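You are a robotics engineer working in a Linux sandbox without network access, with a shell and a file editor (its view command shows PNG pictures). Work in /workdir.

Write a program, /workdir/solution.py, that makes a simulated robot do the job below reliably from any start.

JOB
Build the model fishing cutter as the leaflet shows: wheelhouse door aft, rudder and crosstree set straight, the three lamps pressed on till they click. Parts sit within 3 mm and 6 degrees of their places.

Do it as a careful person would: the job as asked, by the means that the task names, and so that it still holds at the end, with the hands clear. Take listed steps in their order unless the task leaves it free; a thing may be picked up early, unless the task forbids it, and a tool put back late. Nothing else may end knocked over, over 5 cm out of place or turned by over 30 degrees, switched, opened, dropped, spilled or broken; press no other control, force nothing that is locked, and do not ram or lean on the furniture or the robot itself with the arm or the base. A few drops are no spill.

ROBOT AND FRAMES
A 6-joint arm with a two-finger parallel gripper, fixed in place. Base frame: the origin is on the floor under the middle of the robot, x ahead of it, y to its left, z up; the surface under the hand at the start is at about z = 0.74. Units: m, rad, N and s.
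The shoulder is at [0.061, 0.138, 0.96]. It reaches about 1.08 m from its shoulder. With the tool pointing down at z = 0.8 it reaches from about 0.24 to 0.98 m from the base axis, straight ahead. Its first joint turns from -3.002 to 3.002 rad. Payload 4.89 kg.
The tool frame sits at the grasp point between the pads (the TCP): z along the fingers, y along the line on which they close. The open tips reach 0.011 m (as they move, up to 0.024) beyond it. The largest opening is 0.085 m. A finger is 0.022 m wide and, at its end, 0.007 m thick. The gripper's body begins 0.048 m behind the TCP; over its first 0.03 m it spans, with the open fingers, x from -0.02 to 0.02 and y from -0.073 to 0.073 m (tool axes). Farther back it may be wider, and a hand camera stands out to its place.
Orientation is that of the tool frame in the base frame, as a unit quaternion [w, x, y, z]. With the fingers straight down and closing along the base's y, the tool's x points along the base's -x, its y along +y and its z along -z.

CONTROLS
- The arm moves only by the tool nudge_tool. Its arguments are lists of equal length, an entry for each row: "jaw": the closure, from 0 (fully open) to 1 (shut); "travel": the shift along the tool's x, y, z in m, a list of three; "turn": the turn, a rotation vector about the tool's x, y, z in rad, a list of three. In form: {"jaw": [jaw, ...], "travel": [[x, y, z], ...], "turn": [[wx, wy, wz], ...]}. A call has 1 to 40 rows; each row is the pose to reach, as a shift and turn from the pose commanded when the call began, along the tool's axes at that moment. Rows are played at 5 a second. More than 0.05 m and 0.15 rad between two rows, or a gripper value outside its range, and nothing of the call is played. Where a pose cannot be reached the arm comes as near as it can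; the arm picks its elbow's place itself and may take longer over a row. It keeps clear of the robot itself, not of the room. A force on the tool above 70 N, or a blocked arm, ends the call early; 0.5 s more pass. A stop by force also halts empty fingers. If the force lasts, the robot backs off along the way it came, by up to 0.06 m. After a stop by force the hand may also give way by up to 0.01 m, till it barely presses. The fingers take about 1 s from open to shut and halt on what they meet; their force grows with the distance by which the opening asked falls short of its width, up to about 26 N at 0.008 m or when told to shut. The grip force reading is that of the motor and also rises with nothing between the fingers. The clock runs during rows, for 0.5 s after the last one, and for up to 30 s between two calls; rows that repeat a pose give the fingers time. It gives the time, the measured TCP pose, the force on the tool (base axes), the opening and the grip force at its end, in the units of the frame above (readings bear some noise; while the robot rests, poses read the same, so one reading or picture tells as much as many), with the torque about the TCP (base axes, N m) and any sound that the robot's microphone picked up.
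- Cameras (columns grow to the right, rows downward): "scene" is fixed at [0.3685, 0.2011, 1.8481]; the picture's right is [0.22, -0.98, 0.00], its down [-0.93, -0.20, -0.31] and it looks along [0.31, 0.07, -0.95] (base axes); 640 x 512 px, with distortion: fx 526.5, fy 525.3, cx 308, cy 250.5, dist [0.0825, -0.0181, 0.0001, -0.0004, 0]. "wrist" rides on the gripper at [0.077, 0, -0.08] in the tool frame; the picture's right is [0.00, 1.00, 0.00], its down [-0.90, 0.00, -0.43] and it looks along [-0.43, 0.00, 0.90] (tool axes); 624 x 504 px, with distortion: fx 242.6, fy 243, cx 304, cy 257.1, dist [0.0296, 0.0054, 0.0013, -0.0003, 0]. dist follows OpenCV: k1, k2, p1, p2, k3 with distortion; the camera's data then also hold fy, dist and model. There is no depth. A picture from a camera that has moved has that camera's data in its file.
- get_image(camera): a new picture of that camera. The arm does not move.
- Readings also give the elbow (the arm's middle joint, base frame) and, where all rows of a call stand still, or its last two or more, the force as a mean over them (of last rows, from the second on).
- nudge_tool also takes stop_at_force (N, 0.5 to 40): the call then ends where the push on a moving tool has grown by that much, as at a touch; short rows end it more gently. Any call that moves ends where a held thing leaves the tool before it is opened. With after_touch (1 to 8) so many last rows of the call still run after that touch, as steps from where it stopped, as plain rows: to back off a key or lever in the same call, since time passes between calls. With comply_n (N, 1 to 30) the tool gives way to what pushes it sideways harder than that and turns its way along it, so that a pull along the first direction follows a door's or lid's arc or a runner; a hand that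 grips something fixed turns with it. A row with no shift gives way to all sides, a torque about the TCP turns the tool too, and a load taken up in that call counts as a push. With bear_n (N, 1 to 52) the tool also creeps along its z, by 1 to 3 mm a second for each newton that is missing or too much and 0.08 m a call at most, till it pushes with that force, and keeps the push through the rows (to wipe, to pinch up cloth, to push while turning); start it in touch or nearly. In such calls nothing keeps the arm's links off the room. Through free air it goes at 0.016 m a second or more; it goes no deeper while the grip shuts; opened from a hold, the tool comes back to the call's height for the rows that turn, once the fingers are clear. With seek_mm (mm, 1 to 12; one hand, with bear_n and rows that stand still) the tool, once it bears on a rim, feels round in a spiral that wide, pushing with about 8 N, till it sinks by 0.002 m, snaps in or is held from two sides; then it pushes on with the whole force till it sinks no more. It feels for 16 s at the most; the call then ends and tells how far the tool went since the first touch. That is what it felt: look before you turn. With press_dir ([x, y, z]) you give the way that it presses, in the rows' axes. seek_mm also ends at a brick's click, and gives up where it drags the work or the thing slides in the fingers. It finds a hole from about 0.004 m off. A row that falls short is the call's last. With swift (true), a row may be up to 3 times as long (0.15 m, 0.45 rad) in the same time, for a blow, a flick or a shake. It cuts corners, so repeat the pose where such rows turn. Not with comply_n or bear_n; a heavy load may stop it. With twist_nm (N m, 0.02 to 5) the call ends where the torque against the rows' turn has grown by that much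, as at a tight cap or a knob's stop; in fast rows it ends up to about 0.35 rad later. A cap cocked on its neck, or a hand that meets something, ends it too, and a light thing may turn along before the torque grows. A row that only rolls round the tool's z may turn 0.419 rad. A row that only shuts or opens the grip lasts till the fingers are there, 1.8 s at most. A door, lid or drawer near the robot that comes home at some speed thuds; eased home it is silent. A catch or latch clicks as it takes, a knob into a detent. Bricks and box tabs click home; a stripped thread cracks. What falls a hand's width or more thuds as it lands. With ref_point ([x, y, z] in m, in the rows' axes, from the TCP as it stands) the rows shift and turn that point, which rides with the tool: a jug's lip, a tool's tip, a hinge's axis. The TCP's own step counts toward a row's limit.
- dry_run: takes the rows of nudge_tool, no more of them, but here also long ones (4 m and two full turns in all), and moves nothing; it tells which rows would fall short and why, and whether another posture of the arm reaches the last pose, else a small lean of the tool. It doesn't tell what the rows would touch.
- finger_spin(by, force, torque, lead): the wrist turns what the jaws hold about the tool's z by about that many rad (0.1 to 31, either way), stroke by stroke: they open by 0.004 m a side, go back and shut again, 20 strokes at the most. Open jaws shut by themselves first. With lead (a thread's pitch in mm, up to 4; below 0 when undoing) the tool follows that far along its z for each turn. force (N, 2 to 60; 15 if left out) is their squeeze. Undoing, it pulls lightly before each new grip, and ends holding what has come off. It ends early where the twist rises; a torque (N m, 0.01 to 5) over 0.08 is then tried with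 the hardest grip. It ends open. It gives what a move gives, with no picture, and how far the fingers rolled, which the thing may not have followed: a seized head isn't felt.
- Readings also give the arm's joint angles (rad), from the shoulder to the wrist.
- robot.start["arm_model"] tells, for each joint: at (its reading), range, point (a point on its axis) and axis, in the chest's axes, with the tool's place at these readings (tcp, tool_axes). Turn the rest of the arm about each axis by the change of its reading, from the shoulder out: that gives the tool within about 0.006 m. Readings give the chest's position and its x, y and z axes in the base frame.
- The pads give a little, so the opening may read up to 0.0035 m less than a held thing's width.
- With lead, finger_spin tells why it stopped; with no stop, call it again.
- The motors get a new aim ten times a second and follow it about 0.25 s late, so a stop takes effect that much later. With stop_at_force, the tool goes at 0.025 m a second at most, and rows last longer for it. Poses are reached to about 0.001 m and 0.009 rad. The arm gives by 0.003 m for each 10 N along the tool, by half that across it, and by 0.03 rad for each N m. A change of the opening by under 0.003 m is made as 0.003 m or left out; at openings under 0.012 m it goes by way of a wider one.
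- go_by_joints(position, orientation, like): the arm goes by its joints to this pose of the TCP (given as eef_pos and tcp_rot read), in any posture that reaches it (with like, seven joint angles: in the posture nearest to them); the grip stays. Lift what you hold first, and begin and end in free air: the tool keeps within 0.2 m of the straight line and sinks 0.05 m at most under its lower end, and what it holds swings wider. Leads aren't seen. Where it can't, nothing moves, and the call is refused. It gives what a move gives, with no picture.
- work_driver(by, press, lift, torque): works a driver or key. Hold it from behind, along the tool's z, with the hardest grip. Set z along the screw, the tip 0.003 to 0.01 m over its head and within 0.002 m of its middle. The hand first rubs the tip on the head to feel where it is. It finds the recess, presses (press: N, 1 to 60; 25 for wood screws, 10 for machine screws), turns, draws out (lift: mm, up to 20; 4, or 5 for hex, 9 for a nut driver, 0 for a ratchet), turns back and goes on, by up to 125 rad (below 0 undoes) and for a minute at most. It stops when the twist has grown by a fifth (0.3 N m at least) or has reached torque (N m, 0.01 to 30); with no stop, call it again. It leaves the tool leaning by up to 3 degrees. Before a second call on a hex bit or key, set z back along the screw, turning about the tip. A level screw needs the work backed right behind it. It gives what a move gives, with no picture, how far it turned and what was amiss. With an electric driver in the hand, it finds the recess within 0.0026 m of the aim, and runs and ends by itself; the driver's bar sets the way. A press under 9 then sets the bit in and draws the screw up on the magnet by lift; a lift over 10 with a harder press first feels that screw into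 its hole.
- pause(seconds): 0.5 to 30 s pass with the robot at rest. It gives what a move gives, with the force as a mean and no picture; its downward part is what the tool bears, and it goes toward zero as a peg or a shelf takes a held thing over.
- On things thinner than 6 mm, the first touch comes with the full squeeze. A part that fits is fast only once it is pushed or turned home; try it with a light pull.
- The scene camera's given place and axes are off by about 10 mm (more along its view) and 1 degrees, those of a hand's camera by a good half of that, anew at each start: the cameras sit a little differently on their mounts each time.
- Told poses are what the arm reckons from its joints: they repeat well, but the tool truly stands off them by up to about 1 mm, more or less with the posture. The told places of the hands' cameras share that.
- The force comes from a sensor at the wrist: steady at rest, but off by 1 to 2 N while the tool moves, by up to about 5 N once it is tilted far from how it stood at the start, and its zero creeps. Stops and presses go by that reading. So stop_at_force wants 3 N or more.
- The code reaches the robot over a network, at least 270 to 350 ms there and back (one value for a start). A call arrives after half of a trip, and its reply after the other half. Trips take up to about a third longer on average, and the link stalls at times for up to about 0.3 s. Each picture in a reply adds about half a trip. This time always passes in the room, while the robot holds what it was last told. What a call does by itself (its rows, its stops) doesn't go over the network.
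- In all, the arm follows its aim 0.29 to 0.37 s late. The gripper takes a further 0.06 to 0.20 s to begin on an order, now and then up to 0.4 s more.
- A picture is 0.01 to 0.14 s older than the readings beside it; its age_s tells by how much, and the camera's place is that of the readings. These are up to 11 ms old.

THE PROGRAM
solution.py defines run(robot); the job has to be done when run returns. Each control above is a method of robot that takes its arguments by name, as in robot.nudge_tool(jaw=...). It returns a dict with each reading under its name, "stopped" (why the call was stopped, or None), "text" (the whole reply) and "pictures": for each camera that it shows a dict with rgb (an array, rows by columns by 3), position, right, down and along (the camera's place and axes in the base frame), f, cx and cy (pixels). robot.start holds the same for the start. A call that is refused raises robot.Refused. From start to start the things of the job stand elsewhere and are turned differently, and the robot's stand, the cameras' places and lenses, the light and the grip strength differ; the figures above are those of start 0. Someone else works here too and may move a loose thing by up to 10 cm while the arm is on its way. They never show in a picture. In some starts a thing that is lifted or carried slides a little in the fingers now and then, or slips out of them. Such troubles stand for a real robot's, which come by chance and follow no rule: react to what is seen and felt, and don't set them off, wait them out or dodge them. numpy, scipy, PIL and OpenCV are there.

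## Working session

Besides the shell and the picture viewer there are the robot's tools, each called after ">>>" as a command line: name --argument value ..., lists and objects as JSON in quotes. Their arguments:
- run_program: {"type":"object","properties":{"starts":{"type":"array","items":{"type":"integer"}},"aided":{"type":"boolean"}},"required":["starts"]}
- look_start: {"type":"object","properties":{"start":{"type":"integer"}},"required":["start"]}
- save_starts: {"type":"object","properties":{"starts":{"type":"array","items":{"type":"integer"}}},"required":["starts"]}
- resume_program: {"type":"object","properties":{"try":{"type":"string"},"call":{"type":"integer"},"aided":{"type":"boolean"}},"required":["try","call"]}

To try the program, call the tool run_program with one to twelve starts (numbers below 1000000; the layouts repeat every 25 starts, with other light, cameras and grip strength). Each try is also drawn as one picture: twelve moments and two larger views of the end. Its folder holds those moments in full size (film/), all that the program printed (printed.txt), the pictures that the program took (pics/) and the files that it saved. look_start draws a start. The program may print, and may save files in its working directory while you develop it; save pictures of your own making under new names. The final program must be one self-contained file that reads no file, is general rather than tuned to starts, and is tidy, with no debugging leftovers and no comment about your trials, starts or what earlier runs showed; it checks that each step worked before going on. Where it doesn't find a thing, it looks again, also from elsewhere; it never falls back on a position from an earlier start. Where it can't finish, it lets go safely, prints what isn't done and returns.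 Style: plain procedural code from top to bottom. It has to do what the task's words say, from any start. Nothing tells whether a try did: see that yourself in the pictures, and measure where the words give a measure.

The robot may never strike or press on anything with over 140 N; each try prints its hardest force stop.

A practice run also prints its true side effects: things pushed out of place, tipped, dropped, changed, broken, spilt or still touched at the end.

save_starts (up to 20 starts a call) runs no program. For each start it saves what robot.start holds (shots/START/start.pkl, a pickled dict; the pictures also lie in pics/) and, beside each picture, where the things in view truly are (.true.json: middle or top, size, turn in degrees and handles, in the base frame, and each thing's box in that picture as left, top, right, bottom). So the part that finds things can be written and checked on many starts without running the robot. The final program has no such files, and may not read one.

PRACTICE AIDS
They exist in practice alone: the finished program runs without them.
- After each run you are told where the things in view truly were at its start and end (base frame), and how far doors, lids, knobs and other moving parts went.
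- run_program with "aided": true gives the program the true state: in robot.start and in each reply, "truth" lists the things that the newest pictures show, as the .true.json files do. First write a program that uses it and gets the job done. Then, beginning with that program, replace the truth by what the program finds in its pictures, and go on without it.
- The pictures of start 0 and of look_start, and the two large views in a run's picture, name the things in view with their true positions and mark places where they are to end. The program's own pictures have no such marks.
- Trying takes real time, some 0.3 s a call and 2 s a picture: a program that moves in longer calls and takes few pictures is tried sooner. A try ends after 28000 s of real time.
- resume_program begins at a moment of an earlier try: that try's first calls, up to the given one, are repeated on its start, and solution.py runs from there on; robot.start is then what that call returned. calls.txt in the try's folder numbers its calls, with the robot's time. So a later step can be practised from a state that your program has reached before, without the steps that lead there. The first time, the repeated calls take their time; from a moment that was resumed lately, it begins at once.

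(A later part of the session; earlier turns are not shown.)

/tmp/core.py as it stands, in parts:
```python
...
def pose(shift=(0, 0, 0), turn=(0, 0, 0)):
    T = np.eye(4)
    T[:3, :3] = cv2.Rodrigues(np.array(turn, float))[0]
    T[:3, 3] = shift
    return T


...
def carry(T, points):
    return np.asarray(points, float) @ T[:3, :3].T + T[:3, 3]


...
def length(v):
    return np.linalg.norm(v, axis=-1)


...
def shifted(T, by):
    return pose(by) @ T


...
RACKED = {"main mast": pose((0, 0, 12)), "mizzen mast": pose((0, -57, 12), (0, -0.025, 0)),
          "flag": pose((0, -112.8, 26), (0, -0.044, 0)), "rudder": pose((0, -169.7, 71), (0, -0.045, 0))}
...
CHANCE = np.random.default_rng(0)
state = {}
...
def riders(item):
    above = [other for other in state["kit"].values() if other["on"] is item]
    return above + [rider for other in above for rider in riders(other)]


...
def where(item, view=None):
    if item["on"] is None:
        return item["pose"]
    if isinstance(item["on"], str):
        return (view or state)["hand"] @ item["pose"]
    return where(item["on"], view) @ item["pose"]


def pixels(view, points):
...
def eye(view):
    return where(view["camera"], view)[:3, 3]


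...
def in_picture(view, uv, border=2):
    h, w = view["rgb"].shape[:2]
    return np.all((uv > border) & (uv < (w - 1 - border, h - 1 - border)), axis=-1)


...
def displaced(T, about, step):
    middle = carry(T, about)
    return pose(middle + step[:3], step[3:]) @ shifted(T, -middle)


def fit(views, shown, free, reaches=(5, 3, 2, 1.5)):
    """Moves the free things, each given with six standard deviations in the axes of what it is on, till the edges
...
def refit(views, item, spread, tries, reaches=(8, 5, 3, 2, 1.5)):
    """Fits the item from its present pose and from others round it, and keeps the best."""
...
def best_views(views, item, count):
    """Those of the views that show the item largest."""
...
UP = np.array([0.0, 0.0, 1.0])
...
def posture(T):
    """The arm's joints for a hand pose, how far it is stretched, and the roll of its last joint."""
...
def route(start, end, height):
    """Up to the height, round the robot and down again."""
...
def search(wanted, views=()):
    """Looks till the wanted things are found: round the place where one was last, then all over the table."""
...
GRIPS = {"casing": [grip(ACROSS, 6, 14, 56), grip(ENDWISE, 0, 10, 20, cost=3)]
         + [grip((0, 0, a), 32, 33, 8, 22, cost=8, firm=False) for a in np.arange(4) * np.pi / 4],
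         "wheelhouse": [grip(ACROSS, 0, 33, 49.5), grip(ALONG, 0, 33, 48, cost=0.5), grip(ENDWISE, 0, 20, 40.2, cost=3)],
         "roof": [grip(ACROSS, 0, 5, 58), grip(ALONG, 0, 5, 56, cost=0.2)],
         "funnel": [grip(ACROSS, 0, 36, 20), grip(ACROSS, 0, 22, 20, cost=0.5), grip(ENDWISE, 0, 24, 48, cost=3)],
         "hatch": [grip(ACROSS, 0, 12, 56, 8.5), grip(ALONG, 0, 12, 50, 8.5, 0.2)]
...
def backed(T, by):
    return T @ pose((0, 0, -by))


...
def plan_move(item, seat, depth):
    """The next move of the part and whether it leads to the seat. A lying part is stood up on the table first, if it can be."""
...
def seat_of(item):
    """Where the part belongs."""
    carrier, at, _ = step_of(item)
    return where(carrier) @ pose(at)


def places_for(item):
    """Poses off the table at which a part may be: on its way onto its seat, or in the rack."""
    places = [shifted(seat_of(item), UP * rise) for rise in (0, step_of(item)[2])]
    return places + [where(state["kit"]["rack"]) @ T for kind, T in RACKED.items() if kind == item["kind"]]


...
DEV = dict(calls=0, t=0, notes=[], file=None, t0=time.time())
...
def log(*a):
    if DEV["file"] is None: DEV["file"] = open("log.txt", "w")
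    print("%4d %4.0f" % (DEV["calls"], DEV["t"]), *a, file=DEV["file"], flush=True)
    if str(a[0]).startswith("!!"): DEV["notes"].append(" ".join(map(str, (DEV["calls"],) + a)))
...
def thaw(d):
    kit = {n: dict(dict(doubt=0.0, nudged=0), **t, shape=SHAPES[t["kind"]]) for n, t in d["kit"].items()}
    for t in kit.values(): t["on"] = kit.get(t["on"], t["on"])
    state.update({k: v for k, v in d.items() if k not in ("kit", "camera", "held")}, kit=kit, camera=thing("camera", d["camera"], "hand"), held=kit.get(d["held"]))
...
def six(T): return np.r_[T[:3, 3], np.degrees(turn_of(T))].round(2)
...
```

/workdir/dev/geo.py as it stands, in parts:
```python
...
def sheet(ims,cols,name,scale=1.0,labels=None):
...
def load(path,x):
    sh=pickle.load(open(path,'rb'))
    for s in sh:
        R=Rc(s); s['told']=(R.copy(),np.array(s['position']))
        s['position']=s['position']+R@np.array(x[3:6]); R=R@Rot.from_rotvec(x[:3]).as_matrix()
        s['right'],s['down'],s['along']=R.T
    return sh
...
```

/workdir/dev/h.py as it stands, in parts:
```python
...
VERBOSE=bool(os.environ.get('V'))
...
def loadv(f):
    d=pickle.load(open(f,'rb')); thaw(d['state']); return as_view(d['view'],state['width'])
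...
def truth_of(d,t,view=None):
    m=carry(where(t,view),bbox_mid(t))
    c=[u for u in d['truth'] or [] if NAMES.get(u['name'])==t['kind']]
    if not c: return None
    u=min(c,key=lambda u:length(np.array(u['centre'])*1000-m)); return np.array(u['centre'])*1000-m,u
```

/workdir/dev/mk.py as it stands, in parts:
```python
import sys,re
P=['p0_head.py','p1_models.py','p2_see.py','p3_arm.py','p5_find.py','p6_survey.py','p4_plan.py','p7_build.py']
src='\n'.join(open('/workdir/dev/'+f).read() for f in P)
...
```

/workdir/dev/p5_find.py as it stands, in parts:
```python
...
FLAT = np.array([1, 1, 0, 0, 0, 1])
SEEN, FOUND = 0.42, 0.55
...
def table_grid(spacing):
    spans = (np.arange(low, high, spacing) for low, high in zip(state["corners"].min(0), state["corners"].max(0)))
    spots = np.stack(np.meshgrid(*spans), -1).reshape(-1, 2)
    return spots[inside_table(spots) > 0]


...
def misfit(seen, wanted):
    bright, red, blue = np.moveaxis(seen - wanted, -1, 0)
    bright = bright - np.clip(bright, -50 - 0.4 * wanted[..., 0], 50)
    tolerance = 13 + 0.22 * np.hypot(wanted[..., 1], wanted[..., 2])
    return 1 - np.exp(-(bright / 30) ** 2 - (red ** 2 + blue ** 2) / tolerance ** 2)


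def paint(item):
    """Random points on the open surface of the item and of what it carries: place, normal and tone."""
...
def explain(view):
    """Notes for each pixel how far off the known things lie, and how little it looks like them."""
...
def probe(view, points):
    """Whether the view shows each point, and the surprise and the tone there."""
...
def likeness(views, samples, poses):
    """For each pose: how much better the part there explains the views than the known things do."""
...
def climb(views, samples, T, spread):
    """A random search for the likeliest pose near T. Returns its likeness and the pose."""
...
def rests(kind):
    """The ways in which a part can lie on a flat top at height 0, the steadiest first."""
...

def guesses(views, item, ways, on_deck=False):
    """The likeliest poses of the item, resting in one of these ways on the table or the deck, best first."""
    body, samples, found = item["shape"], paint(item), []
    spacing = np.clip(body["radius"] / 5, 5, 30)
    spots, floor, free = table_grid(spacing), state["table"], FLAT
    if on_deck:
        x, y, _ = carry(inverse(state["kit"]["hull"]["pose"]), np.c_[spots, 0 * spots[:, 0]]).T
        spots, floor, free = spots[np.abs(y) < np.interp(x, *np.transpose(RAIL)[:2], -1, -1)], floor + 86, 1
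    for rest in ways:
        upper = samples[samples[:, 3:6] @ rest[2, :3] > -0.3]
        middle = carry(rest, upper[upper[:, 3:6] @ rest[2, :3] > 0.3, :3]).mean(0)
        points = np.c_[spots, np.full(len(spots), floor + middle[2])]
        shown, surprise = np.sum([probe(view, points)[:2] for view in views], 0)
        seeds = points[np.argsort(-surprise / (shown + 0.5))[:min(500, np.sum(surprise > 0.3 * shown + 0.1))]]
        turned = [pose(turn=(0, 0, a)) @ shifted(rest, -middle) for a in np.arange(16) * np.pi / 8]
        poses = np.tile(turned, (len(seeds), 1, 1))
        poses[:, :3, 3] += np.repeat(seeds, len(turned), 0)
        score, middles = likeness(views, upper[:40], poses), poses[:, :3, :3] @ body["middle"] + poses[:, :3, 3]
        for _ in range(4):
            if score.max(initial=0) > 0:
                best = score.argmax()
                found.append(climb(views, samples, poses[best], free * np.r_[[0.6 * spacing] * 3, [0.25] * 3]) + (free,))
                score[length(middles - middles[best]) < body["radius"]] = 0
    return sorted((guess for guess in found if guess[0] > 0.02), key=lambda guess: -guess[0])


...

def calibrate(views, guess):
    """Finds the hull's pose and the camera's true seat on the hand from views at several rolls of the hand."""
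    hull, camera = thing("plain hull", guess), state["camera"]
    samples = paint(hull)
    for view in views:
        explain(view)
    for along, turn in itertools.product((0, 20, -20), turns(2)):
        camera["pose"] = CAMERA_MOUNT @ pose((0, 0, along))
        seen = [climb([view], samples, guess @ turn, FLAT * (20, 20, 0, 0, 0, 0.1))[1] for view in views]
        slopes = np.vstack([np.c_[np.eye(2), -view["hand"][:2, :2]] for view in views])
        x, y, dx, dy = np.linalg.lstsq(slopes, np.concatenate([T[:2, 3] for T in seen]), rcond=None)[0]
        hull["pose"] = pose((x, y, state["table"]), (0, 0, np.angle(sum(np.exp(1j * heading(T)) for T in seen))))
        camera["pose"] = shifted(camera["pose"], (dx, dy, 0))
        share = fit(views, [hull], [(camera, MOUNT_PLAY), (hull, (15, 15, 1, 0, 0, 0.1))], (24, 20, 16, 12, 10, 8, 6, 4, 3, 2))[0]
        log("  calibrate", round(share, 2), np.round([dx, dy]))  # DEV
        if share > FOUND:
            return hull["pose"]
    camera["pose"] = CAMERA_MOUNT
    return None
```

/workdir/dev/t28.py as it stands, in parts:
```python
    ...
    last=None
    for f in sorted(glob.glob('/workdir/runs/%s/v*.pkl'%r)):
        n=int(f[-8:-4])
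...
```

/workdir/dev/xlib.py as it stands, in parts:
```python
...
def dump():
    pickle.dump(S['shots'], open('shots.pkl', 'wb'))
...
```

```bash
cd /workdir/dev; cat > t31.py <<'E'
exec(open('h.py').read())
d=pickle.load(open('/workdir/runs/019_start58/s0242.pkl','rb')); thaw(d['state'])
item=state['kit']['red lamp']; plan,direct=plan_move(item,seat_of(item),10)
end=backed(where(item)@plan['hand'],50)
print(six(end),state['shoulder'])
for T in route(state['hand'],end,831):
    j,s,r=posture(T); print(T[:3,3].round(),T[:3,2].round(2),round(s),round(r,2),j[-1].round(),j[3].round())
E
python t31.py
```

```text
[ 164.6  -521.35  801.4   156.3   -29.8    64.74] [ 60.2   0.  959.8]
[ 375. -686.  962.] [ 0.11 -0.38 -0.92] 585 0.13 [ 347. -595. 1185.] [ 195. -539. 1145.]
[ 361. -679.  955.] [ 0.14 -0.37 -0.92] 570 0.21 [ 326. -590. 1177.] [ 175. -529. 1138.]
[ 354. -675.  951.] [ 0.16 -0.36 -0.92] 562 0.25 [ 315. -587. 1173.] [ 166. -524. 1135.]
[ 347. -672.  948.] [ 0.18 -0.36 -0.92] 554 0.29 [ 305. -585. 1170.] [ 156. -518. 1131.]
[ 341. -668.  944.] [ 0.19 -0.35 -0.92] 547 0.33 [ 294. -582. 1166.] [ 147. -513. 1127.]
[ 334. -664.  940.] [ 0.21 -0.35 -0.91] 539 0.36 [ 284. -579. 1161.] [ 137. -508. 1123.]
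[ 327. -660.  937.] [ 0.22 -0.35 -0.91] 531 0.4 [ 273. -576. 1157.] [ 128. -502. 1120.]
[ 321. -656.  933.] [ 0.24 -0.34 -0.91] 524 0.44 [ 263. -573. 1153.] [ 119. -497. 1116.]
[ 314. -652.  930.] [ 0.26 -0.34 -0.91] 516 0.48 [ 252. -570. 1149.] [ 110. -491. 1112.]
[ 308. -647.  926.] [ 0.27 -0.33 -0.9 ] 509 0.52 [ 242. -567. 1144.] [ 101. -485. 1108.]
[ 302. -643.  922.] [ 0.29 -0.33 -0.9 ] 501 0.56 [ 232. -564. 1140.] [  92. -479. 1104.]
[ 295. -639.  919.] [ 0.3  -0.33 -0.9 ] 494 0.6 [ 221. -560. 1135.] [  83. -473. 1100.]
[ 289. -634.  915.] [ 0.32 -0.32 -0.89] 487 0.63 [ 211. -557. 1131.] [  74. -467. 1096.]
[ 283. -630.  911.] [ 0.34 -0.32 -0.89] 480 0.67 [ 201. -553. 1126.] [  66. -461. 1092.]
[ 277. -626.  908.] [ 0.35 -0.31 -0.88] 472 0.71 [ 191. -550. 1121.] [  58. -455. 1088.]
[ 271. -621.  904.] [ 0.37 -0.31 -0.88] 465 0.75 [ 181. -546. 1116.] [  49. -448. 1083.]
[ 265. -617.  900.] [ 0.39 -0.31 -0.87] 458 0.79 [ 171. -543. 1111.] [  41. -442. 1079.]
[ 259. -612.  897.] [ 0.4  -0.3  -0.86] 451 0.83 [ 161. -539. 1106.] [  33. -436. 1075.]
[ 253. -607.  893.] [ 0.42 -0.3  -0.86] 445 0.87 [ 152. -535. 1101.] [  26. -429. 1071.]
[ 247. -603.  889.] [ 0.43 -0.3  -0.85] 438 0.9 [ 142. -531. 1095.] [  18. -422. 1067.]
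[ 242. -598.  886.] [ 0.45 -0.29 -0.84] 431 0.94 [ 133. -527. 1090.] [  11. -416. 1063.]
[ 236. -593.  882.] [ 0.47 -0.29 -0.84] 425 0.98 [ 123. -523. 1084.] [   4. -409. 1059.]
[ 230. -588.  878.] [ 0.48 -0.29 -0.83] 418 1.02 [ 114. -519. 1079.] [  -3. -402. 1055.]
[ 225. -583.  875.] [ 0.5  -0.28 -0.82] 412 1.06 [ 105. -515. 1073.] [ -10. -395. 1050.]
[ 219. -578.  871.] [ 0.51 -0.28 -0.81] 406 1.1 [  96. -511. 1068.] [ -17. -389. 1047.]
[ 214. -573.  867.] [ 0.53 -0.28 -0.8 ] 399 1.13 [  87. -506. 1062.] [ -23. -382. 1042.]
[ 209. -568.  864.] [ 0.54 -0.28 -0.79] 393 1.17 [  78. -502. 1056.] [ -29. -375. 1039.]
[ 204. -563.  860.] [ 0.56 -0.27 -0.79] 387 1.21 [  69. -497. 1050.] [ -36. -368. 1035.]
[ 199. -558.  857.] [ 0.57 -0.27 -0.78] 382 1.25 [  61. -493. 1044.] [ -41. -361. 1031.]
[ 193. -553.  853.] [ 0.58 -0.27 -0.77] 376 1.29 [  52. -488. 1038.] [ -47. -354. 1027.]
[ 188. -548.  849.] [ 0.6  -0.27 -0.76] 371 1.33 [  44. -483. 1033.] [ -52. -347. 1023.]
[ 184. -543.  846.] [ 0.61 -0.27 -0.75] 365 1.37 [  36. -478. 1026.] [ -58. -340. 1020.]
[ 179. -537.  842.] [ 0.62 -0.26 -0.74] 360 1.4 [  28. -474. 1020.] [ -63. -333. 1016.]
[ 174. -532.  838.] [ 0.63 -0.26 -0.73] 355 1.44 [  21. -469. 1014.] [ -68. -327. 1013.]
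[ 169. -527.  835.] [ 0.65 -0.26 -0.72] 350 1.48 [  13. -464. 1008.] [ -72. -320. 1009.]
[ 165. -521.  831.] [ 0.66 -0.26 -0.71] 345 1.52 [   5. -458. 1002.] [ -77. -313. 1006.]
[ 165. -521.  801.] [ 0.66 -0.26 -0.71] 342 1.52 [   5. -458.  973.] [ -77. -313.  976.]
[ 165. -521.  801.] [ 0.66 -0.26 -0.71] 342 1.52 [   5. -458.  973.] [ -77. -313.  976.]
```

```bash
cd /workdir; ls; ls shots | head -30; python - <<'E'
import pickle,glob
f=sorted(glob.glob('/workdir/shots/*/start.pkl'))[0]
d=pickle.load(open(f,'rb'))
import pprint; pprint.pprint(d['arm_model'],width=200)
E
grep -h "play" runs/014_*/log.txt runs/019_*/log.txt | awk '{print}' | python -c "
import sys,re
import numpy as np
for l in sys.stdin:
    if 'stopped' in l or 'bear' in l: continue
    m=re.findall(r'\[([^\]]*)\]',l)
    v=np.array(m[0].split(),float)
    if np.linalg.norm(v)>4: print(l.strip()[:200])
" | head -40
```

```text
dev
pics
runs
shots
solution.py
start0
v
0
1
10
11
2
3
4
5
6
7
8
9
{'at': [-0.00593, -0.15725, 0.0, 1.84237, 1.68442, 1.57132, -0.00541],
 'axis': [[0.0, 0.0, 1.0], [0.0059, 1.0, 0.0], [0.0, 0.0, 0.0], [0.0059, 1.0, 0.0], [-0.0059, -1.0, 0.0], [-1.0, 0.0059, 0.0007], [-0.0007, -0.0005, -1.0]],
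 'point': [[0.06, 0.0, 0.0], [0.0608, 0.138, 0.0], [0.0608, 0.138, 0.0], [-0.0065, 0.0074, 0.4198], [0.3829, 0.0051, 0.375], [0.3836, 0.1321, 0.375], [0.4836, 0.1315, 0.275]],
 'range': [[-2.96706, 2.96706], [-1.65806, 1.95477], [0.0, 0.0], [0.03491, 2.86234], [-1.15192, 4.76475], [-2.96706, 2.96706], [-3.05433, 3.05433]],
 'slides': [False, False, False, False, False, False, False],
 'tcp': [0.4835, 0.1314, 0.1329],
 'tool_axes': [[-1.0, 0.0004, 0.0007], [0.0004, 1.0, -0.0005], [-0.0007, -0.0005, -1.0]]}
150  518    play 22  [-1.9  1.9  3.8] [ 1.2 -0.2  0.1] 14.9
339 1158    play 13 {'stop_at_force': 16} [ 0.1 -0.3  7.6] [ 0.4  0.3 15.1] 14.9  ['heard: snap'] snap
341 1163    play 6  [-0.2  0.8 -9. ] [ 0.5  0.1 -0.8] 24.0
328 1091    play 13 {'stop_at_force': 16} [-0.1 -0.1  7.6] [-0.7  0.1 16. ] 14.9  ['heard: snap'] snap
330 1096    play 6  [ 0.5 -0.4 -8.6] [-0.5  0.2 -0.5] 24.0
235  790    play 6  [ 0.2  2.5 -4. ] [ 0.1  0.5 -0.4] 41.6
243  863    play 34  [  9.9 -12.7  10.1] [ 1.7 -0.8  0.9] 29.9
29  125    play 40  [-3.3  1.9  1.9] [-0.6  0.1 -0.4] 8.1
159  585    play 7  [-0.8 -0.4 -4.2] [-0.7 -0.4 -0.1] 28.7
360 1243    play 7  [ 0.3  0.  -4.8] [-0.2 -0.5 -0.4] 20.9
```

```bash
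cd /workdir/dev; cat > t32.py <<'E'
# crops round the true place of a thing in the views of a run: RUN from to "truth name"
exec(open('h.py').read())
r,a,b,name=sys.argv[1:5]; ims=[]; R=int(sys.argv[5]) if len(sys.argv)>5 else 60
fs=[f for f in sorted(glob.glob('/workdir/runs/%s/v*.pkl'%r)) if int(a)<=int(f[-8:-4])<=int(b)]
c0=None
for f in fs:
    d=pickle.load(open(f,'rb')); u=[u for u in d['truth'] or [] if u['name']==name]
    if u: c0=u; 
print(c0)
k=int(sys.argv[6]) if len(sys.argv)>6 else 0
for f in fs:
    v=loadv(f); c=pixels(v,np.array(c0[k]['centre'])*1000).astype(int)
    if not in_picture(v,c,5): continue
    p=np.pad(np.clip(v['rgb'],0,255).astype(np.uint8),((R,R),(R,R),(0,0)))
    im=cv2.resize(p[c[1]:c[1]+2*R,c[0]:c[0]+2*R],(360,360),interpolation=cv2.INTER_CUBIC)
    cv2.putText(im,f[-8:-4],(5,20),0,0.6,(255,255,0),2); ims.append(im)
sheet(ims[:8],4,'a.png')
E
python t32.py 019_start51 44 70 "engine casing"
```

```text
[{'name': 'engine casing', 'centre': [0.527, -0.368, 0.768], 'size': [0.1, 0.056, 0.04], 'yaw': -6.0, 'tilt': 13, 'foot_top_z': [0.74, 0.796]}]
```

View /workdir/v/a.png

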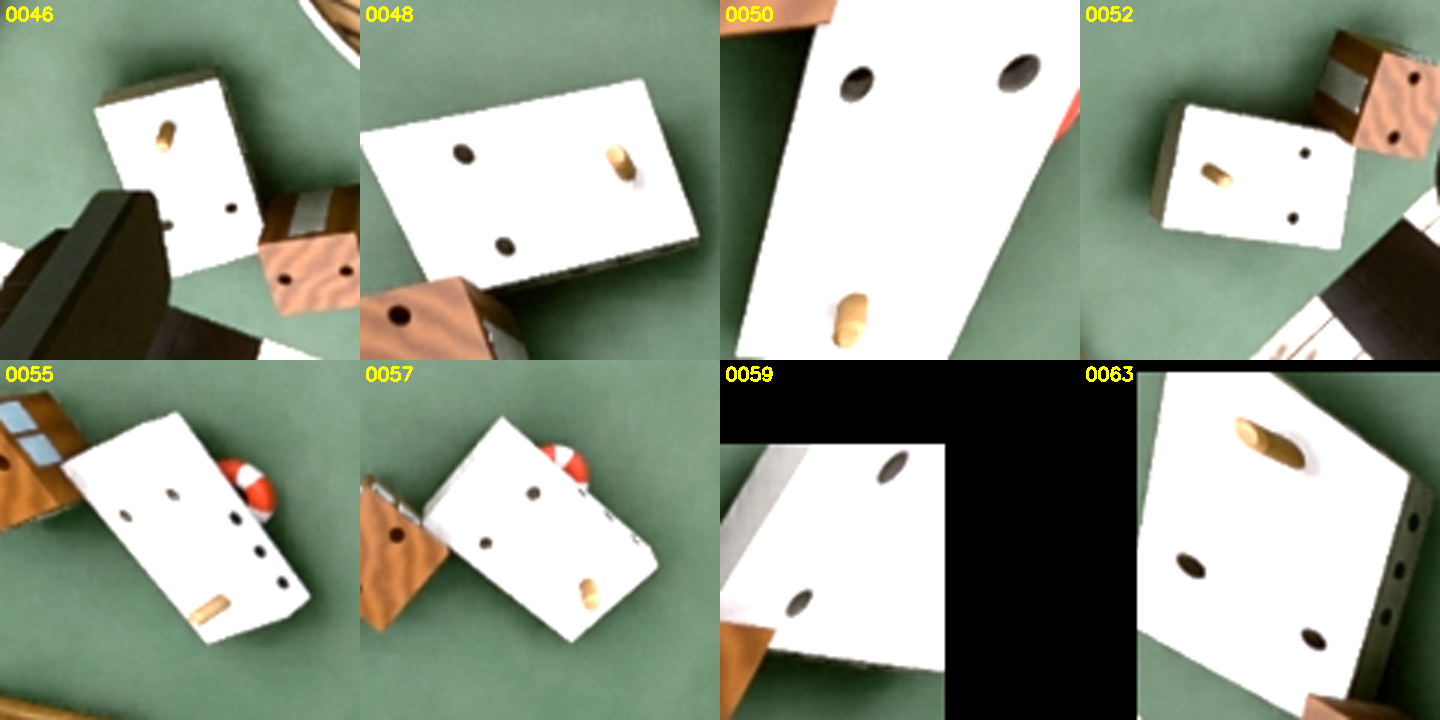

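```bash
cd /workdir/dev; python t32.py 019_start53 336 380 "danish flag"; cp ../v/a.png ../v/b.png; python t32.py 019_start60 370 410 "main mast" 110; python - <<'E'
import cv2, numpy as np
a=cv2.imread('/workdir/v/a.png'); b=cv2.imread('/workdir/v/b.png')
cv2.imwrite('/workdir/v/a.png',np.vstack([b[:360],a[:720]]))
E
```

```text
[{'name': 'danish flag', 'centre': [0.679, -0.351, 0.756], 'size': [0.05, 0.014, 0.031], 'yaw': 57.0, 'tilt': 90, 'foot_top_z': [0.746, 0.767]}]
[{'name': 'main mast', 'centre': [0.484, -0.717, 0.81], 'size': [0.012, 0.012, 0.14], 'yaw': -142.0, 'tilt': 0, 'foot_top_z': [0.74, 0.88]}]
```

View /workdir/v/a.png

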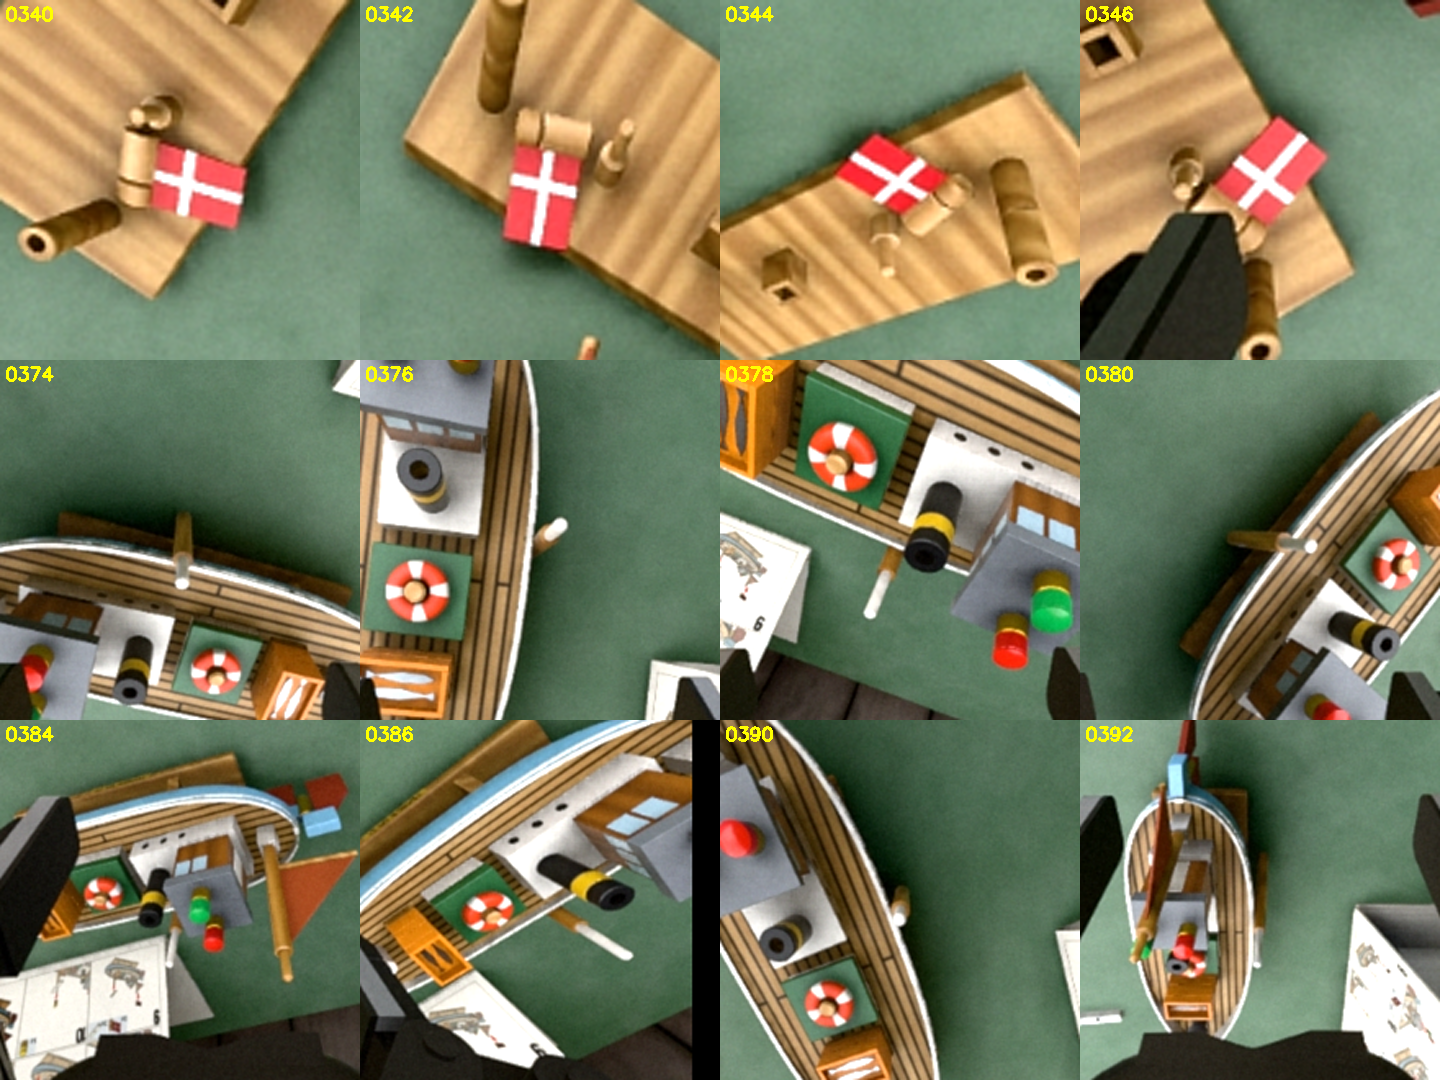

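```bash
cd /workdir/dev; python t32.py 019_start50 30 44 "engine casing" 90; cp ../v/a.png ../v/b.png; python t32.py 019_start55 376 392 "fish box" 70; python - <<'E'
import cv2, numpy as np
a=cv2.imread('/workdir/v/a.png'); b=cv2.imread('/workdir/v/b.png')
cv2.imwrite('/workdir/v/a.png',np.vstack([b[:360],a[:360]]))
E
python lv.py 019_start50 28 70 | head -30; python lv.py 019_start55 374 420 | head -30
```

```text
[{'name': 'engine casing', 'centre': [0.746, 0.353, 0.838], 'size': [0.1, 0.056, 0.04], 'yaw': -10.0, 'tilt': 159, 'foot_top_z': [0.803, 0.872]}]
[{'name': 'fish box', 'centre': [0.394, -0.699, 0.835], 'size': [0.028, 0.048, 0.023], 'yaw': -134.0, 'tilt': 0, 'foot_top_z': [0.824, 0.847]}, {'name': 'fish box', 'centre': [0.354, -0.706, 0.844], 'size': [0.028, 0.048, 0.023], 'yaw': 29.0, 'tilt': 46, 'foot_top_z': [0.819, 0.869]}]
28 !! TEST DROP casing [-79. 19. 213.]
30 !! mishap: the casing slipped out
31 == casing attempt 1
40  locate casing 0.82 [741.98 346.09 856.83 -159.73 11.78 -11.66]
40  plan True None cpu 321
40 !! mishap: there is no room to grip the casing
41 == casing attempt 2
51  locate casing 0.86 [742.05 346.32 857.32 12.32 168.65 29.26]
51  plan True None cpu 376
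51 !! mishap: there is no room to grip the casing
52 == casing attempt 3
62  locate casing 0.87 [742.14 346.44 857.32 12.18 168.56 29.3]
62  plan True None cpu 440
62 !! mishap: there is no room to grip the casing
63 == casing attempt 4
374 !! TEST DROP box [88. -11. 151.]
376 !! mishap: the box slipped out
377 == box attempt 1
385  locate box 0.43 [363.79 -714.94 880.34 -0.14 0.43 -131.84]
399  locate box 0.51 [363.79 -714.94 880.34 -0.14 0.43 -131.84]
413  locate box 0.44 [363.79 -714.94 880.34 -0.14 0.43 -131.84]
```

View /workdir/v/a.png

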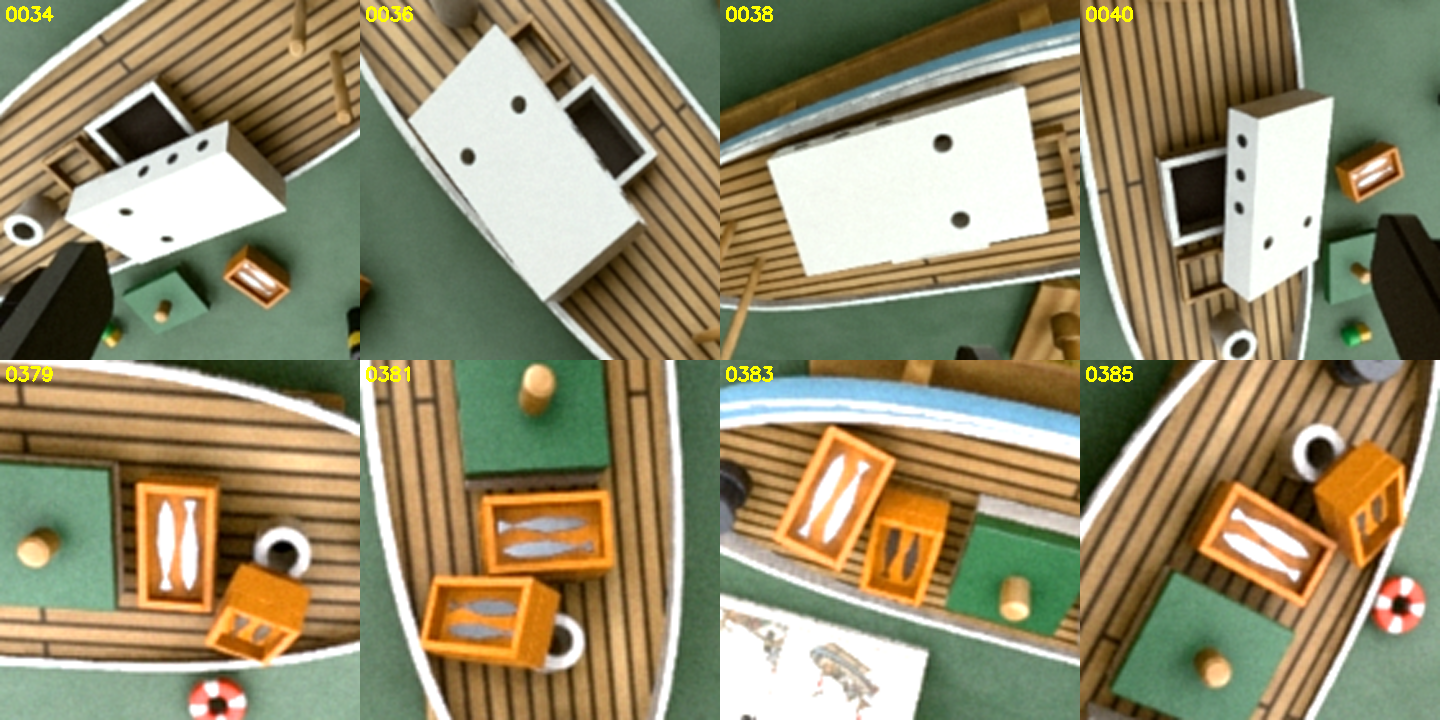

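```bash
cd /workdir/dev; cp -r /workdir/dev /workdir/dev_bak1; cat > t33.py <<'E'
# collects the searches after drops: run, kit name, view numbers
import glob,re,pickle,os
cases=[]
for f in sorted(glob.glob('/workdir/runs/01[2-9]_*/log.txt')+glob.glob('/workdir/runs/02*/log.txt')):
    L=open(f).read().splitlines(); d=os.path.dirname(f)
    vs=sorted(int(g[-8:-4]) for g in glob.glob(d+'/v*.pkl'))
    for i,l in enumerate(L):
        m=re.search(r'mishap: the (.*) slipped out',l)
        if m:
            n=int(l[:4]); nxt=[int(k[:4]) for k in L[i:] if ' locate '+m.group(1) in k]
            if nxt:
                cases.append((os.path.basename(d),m.group(1),[v for v in vs if n<v<=nxt[0]], [k for k in L[i:] if ' locate '+m.group(1) in k][0][10:]))
for c in cases: print(c)
pickle.dump(cases,open('/tmp/cases.pkl','wb'))
E
python t33.py
```

```text
('012_start0', 'rudder', [44, 46, 48, 50], ' locate rudder 0.72 [ 633.11  782.31  771.97 -112.95  -62.69  -74.35]')
('012_start3', 'casing', [32, 34, 36, 38], ' locate casing 0.91 [ 269.89 -815.1   741.04   -0.     -0.   -167.19]')
('012_start8', 'hatch', [251, 253, 255, 257], ' locate hatch 0.62 [ 139.05 -725.51  740.54    0.      0.     66.43]')
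('019_start50', 'casing', [34, 36, 38, 40], ' locate casing 0.82 [ 741.98  346.09  856.83 -159.73   11.78  -11.66]')
('019_start51', 'casing', [46, 48, 50, 52], ' locate casing 0.44 [ 621.48 -525.74  934.74   -0.      0.14 -132.61]')
('019_start53', 'wheelhouse', [62, 64, 66, 69], ' locate wheelhouse 0.8 [ 298.45 -571.84  739.89   -0.     -0.   -159.97]')
('019_start53', 'box', [217, 219, 221, 223], ' locate box 0.96 [ 378.89 -849.39  739.89    0.      0.     97.81]')
('019_start53', 'lifebuoy', [247, 249, 251, 253], ' locate lifebuoy 0.58 [ 436.51 -584.32  833.43  -53.61    6.73  100.9 ]')
('019_start53', 'flag', [340, 342, 344, 346], ' locate flag 0.32 [ 603.34 -473.42  969.99   -0.88   -0.44 -136.2 ]')
('019_start55', 'wheelhouse', [62, 64, 66, 68], ' locate wheelhouse 0.88 [ 431.24 -512.21  764.26   11.8   -89.44   11.8 ]')
('019_start55', 'funnel', [107, 109, 111, 113], ' locate funnel 0.78 [ 453.46 -534.52  740.06   -0.     -0.   -171.65]')
('019_start55', 'hatch', [246, 248, 250, 252], ' locate hatch 0.91 [ 513.9  -768.05  740.06   -0.     -0.   -171.74]')
('019_start55', 'box', [278, 280, 282, 284], ' locate box 0.8 [ 393.49 -478.79  763.06  -83.54  159.44    0.  ]')
('019_start55', 'capstan', [348, 350, 352, 354], ' locate capstan 0.77 [ 190.23 -742.76  739.86    0.      0.     39.35]')
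('019_start55', 'box', [379, 381, 383, 385], ' locate box 0.43 [ 363.79 -714.94  880.34   -0.14    0.43 -131.84]')
('019_start58', 'casing', [44, 46, 48, 51], ' locate casing 0.9 [ 644.57 -176.8   740.08    0.      0.    126.4 ]')
('019_start58', 'rudder', [79, 81, 83, 85], ' locate rudder 0.79 [ 404.14 -517.44  745.87   86.96    4.69    4.94]')
('019_start58', 'rudder', [108, 110, 112, 115, 118, 120, 122, 124, 126, 128, 130], ' locate rudder 0.91 [669.87 -95.52 745.44  67.63 -65.94 -70.06]')
('019_start58', 'green lamp', [220, 222, 224, 226], ' locate green lamp 0.72 [ 318.58 -747.87  832.     11.62   31.91   70.7 ]')
('019_start60', 'funnel', [91, 93, 95, 97], ' locate funnel 0.9 [ 380.35 -643.83  750.04   49.38 -107.73 -116.84]')
('019_start60', 'hatch', [252, 254, 256, 258], ' locate hatch 0.7 [ 342.33 -680.62  828.64   -0.56    2.17 -111.18]')
('019_start60', 'main mast', [374, 376, 378, 380], ' locate main mast 0 [ 483.33 -717.31  907.9     0.12   -0.28 -172.09]')
```

```bash
cd /workdir/dev; python - <<'E'
s=open('p5_find.py').read()
a=s.index('def guesses(views'); b=s.index('def calibrate(')
new='''def guesses(views, item, ways):
    """The likeliest poses of the item, resting on the table in one of these ways, best first."""
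    body, samples, found = item["shape"], paint(item), []
    spacing = np.clip(body["radius"] / 5, 5, 30)
    spots = table_grid(spacing)
    for rest in ways:
        upper = samples[samples[:, 3:6] @ rest[2, :3] > -0.3]
        middle = carry(rest, upper[upper[:, 3:6] @ rest[2, :3] > 0.3, :3]).mean(0)
        points = np.c_[spots, np.full(len(spots), state["table"] + middle[2])]
        shown, surprise = np.sum([probe(view, points)[:2] for view in views], 0)
        seeds = points[np.argsort(-surprise / (shown + 0.5))[:min(500, np.sum(surprise > 0.3 * shown + 0.1))]]
        turned = [pose(turn=(0, 0, a)) @ shifted(rest, -middle) for a in np.arange(16) * np.pi / 8]
        poses = np.tile(turned, (len(seeds), 1, 1))
        poses[:, :3, 3] += np.repeat(seeds, len(turned), 0)
        score, middles = likeness(views, upper[:40], poses), poses[:, :3, :3] @ body["middle"] + poses[:, :3, 3]
        for _ in range(4):
            if score.max(initial=0) > 0:
                best = score.argmax()
                found.append(climb(views, samples, poses[best], FLAT * np.r_[[0.6 * spacing] * 3, [0.25] * 3]))
                score[length(middles - middles[best]) < body["radius"]] = 0
    return likeliest(found)


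def likeliest(found):
    found = sorted((guess for guess in found if guess[0] > 0.02), key=lambda guess: -guess[0])
    return [guess for guess in found if guess[0] > 0.4 * found[0][0]]


def loose_guesses(views, item):
    """The likeliest poses of a part that lies on or leans against other things, near where it was last."""
    body, samples, spots = item["shape"], paint(item), table_grid(5)
    spots = spots[length(spots - item["pose"][:2, 3]) < 190]
    points = np.vstack([np.c_[spots, np.full(len(spots), state["table"] + z)] for z in range(5, 190, 5)])
    shown = gain = 0
    for view in views:
        unlike = np.min([misfit(view["tones"], tone) for tone in np.unique(samples[:, 6:], axis=0)], 0)
        here, alike, _ = probe(dict(view, surprise=view["surprise"] - unlike), points)
        shown, gain = shown + here, gain + alike
    seeds = points[np.argsort(-gain / (shown + 1.5))[:400]]
    poses = np.tile(np.eye(4), (12000 * bool(len(seeds)), 1, 1))
    poses[:, :3, :3] = Rotation.from_quat(CHANCE.normal(size=(len(poses), 4))).as_matrix()
    poses[:, :3, 3] = CHANCE.choice(seeds, len(poses)) - (poses[:, :3, :3] @ CHANCE.choice(samples[:, :3], len(poses))[..., None])[..., 0]
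    spread = np.r_[[body["radius"] / 7] * 3, [0.3] * 3]
    starts = list(poses[np.argsort(-likeness(views, samples[:40], poses))[:40]]) + [item["pose"]] + places_for(item)
    found = likeliest([climb(views, samples[:100], T, spread) for T in starts])[:16]
    return likeliest([climb(views, samples, T, spread / 2) for _, T in found])


def match(views, item, found, free):
    """Fits the item's edges at each guess, turned every way. Keeps the best pose and returns the share of edges found."""
    body, samples, best = item["shape"], paint(item), (0, 0, item["pose"], None)
    slack = max(body["radius"] / 12, 3)
    spread, reaches = free * np.r_[[slack] * 3, [0.15] * 3], (20, 14, 10, 7) * bool(slack > 8) + (5, 3, 2, 1.5)
    for (_, T), quarter in itertools.product(found[:6], range(4)):
        score, item["pose"] = climb(views, samples, displaced(T, body["middle"], np.r_[0, 0, 0, UP * quarter * np.pi / 2]), spread)
        showing = best_views(views, item, 4)
        if score > 0.45 * found[0][0] and showing:
            share = np.mean(fit(showing, [item] + riders(item), [(item, 1.5 * spread)], reaches))
            log("      ", item["kind"], round(score, 2), round(share, 2), six(item["pose"]))  # DEV
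            best = max(best, (share + 0.3 * score / found[0][0], share, item["pose"], showing), key=lambda b: b[0])
    _, share, item["pose"], showing = best
    for _ in range(3):
        if slack > 8 and 0 < share < FOUND + 0.1:
            share = refit(showing, item, 0.7 * spread, 5, reaches)
    return share


def match_loosely(views, item):
    """Like match, for a part that may lie in any way."""
    body, found, best = item["shape"], loose_guesses(views, item), (0, 0, item["pose"])
    samples, spread = paint(item), np.array([3, 3, 3, 0.15, 0.15, 0.15])
    flips = [np.zeros(3)] + list(np.pi * np.eye(3))
    for T in [T for _, T in found] + [T @ displaced(np.eye(4), body["middle"], np.r_[0, 0, 0, flip]) for _, T in found[:3] for flip in flips[1:]]:
        item["pose"] = T
        showing = best_views(views, item, 4)
        if showing:
            share = np.mean(fit(showing, [item] + riders(item), [(item, 1.5 * spread)], (7, 5, 3, 2, 1.5)))
            score = likeness(views, samples, item["pose"][None])[0]
            log("      ", item["kind"], round(score, 2), round(share, 2), six(item["pose"]))  # DEV
            if score > 0.45 * found[0][0]:
                best = max(best, (share + 0.3 * score / found[0][0], share, item["pose"]), key=lambda b: b[0])
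    item["pose"] = best[2]
    return best[1]


def locate(views, item):
    """Looks for a lost thing in the views: first the way it usually lies, then every way, on other things too."""
    kind, last = item["kind"], item["pose"]
    for view in views:
        explain(view)
    share = 0
    if not item["fell"] and kind not in RACKED:
        share = match(views, item, guesses(views, item, rests(kind)[:1] if "lamp" in kind else [np.eye(4)]), FLAT)
    if share < FOUND and kind in GRIPS:
        flat = (match(views, item, guesses(views, item, rests(kind)), FLAT), item["pose"])
        item["pose"] = last
        share = match_loosely(views, item)
        log("   flat", round(flat[0], 2), six(flat[1]), "loose", round(share, 2), six(item["pose"]))  # DEV
        if flat[0] > max(share - 0.08, min(share, FOUND)):
            share, item["pose"] = flat
    item["lost"] = share < FOUND
    if item["lost"]:
        item["pose"] = last
    log(" locate", kind, round(share, 2), six(item["pose"]))  # DEV


'''
open('p5_find.py','w').write(s[:a]+new+s[b:])
E
cat > t34.py <<'E'
exec(open('h.py').read())
cases=pickle.load(open('/tmp/cases.pkl','rb'))
_log=log
for i in map(int,sys.argv[1:]):
    r,kind,ns,old=cases[i]
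    fs=['/workdir/runs/%s/v%04d.pkl'%(r,n) for n in ns]
    views=[loadv(f) for f in fs]
    for v in views: v['camera']=state['camera']
    item=[t for t in state['kit'].values() if t['kind']==kind and t['lost']][0]
    out=[]
    def log(*a):
        if VERBOSE: print(*a)
        if 'flat' in a[0]: out.append('flat %.2f loose %.2f'%(a[1],a[4]))
    t0=time.time(); locate(views,item); txt=''
    for f in fs:
        t=truth_of(pickle.load(open(f,'rb')),item)
        if t: txt='err %s tilt %s vs %d'%(t[0].round(1),t[1].get('tilt'),np.degrees(np.arccos(item['pose'][2,2])))
    print(i,r,kind,'LOST' if item['lost'] else '',out,txt,round(time.time()-t0),'s',flush=True)
E
(python t34.py 3 4 7 8 14 18 20 21 0 1 2 > /tmp/a.txt &  python t34.py 5 6 9 10 11 12 13 15 16 17 19 > /tmp/b.txt; wait); cat /tmp/a.txt /tmp/b.txt
```

```text
3 019_start50 casing  ['flat 0.20 loose 0.81'] err [ 0.8  0.7 -0.8] tilt 159 vs 158 21 s
4 019_start51 casing  ['flat 0.43 loose 0.88'] err [1.2 1.5 0.6] tilt 13 vs 13 19 s
7 019_start53 lifebuoy  ['flat 0.00 loose 0.57'] err [ 0.1 -0.2  0.2] tilt 47 vs 46 9 s
8 019_start53 flag  ['flat 0.32 loose 0.82'] err [ 1.  -1.  -0.1] tilt 90 vs 89 14 s
14 019_start55 box  ['flat 0.00 loose 0.57'] err [-0.8 -2.5 -1.6] tilt 46 vs 130 20 s
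18 019_start58 green lamp  ['flat 0.00 loose 0.72']  9 s
20 019_start60 hatch  ['flat 0.72 loose 0.70'] err [-15.6  -5.8  87.8] tilt 3 vs 146 15 s
21 019_start60 main mast LOST ['flat 0.00 loose 0.00'] err [   0.8    0.1 -167.6] tilt 0 vs 0 4 s
0 012_start0 rudder  ['flat 0.72 loose 0.72'] err [ 0.7 -0.7  0.1] tilt 113 vs 113 9 s
1 012_start3 casing  ['flat 0.91 loose 0.90'] err [-1.9  0.1 -0.3] tilt 0 vs 0 17 s
2 012_start8 hatch  ['flat 0.57 loose 0.73'] err [3.6 0.4 3. ] tilt 3 vs 6 10 s
5 019_start53 wheelhouse  ['flat 0.80 loose 0.79'] err [-0.5 -0.2 -0. ] tilt 0 vs 0 24 s
6 019_start53 box  ['flat 0.96 loose 0.92'] err [-0.9  0.4 -0.4] tilt 0 vs 0 20 s
9 019_start55 wheelhouse  ['flat 0.87 loose 0.73'] err [-1.8 -0.6 -0.3] tilt 90 vs 89 32 s
10 019_start55 funnel  ['flat 0.76 loose 0.80'] err [-0.6 -1.5 -0.1] tilt 0 vs 0 12 s
11 019_start55 hatch  ['flat 0.91 loose 0.91'] err [-0.9 -0.9 -0.2] tilt 0 vs 0 13 s
12 019_start55 box  ['flat 0.80 loose 0.65'] err [-1.5 -1.2 -0.6] tilt 180 vs 180 23 s
13 019_start55 capstan  ['flat 0.78 loose 0.79'] err [-1.2 -1.3 -0.5] tilt 180 vs 0 9 s
15 019_start58 casing  ['flat 0.90 loose 0.90'] err [-0.6 -0.2  0.6] tilt 0 vs 0 14 s
16 019_start58 rudder  ['flat 0.78 loose 0.79'] err [-0.7 -0.7  0. ] tilt 87 vs 87 14 s
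17 019_start58 rudder  ['flat 0.90 loose 0.91'] err [-0.9 -0.5  0. ] tilt 87 vs 87 22 s
19 019_start60 funnel  ['flat 0.90 loose 0.92'] err [ 0.2  1.  -1. ] tilt 90 vs 90 10 s
```

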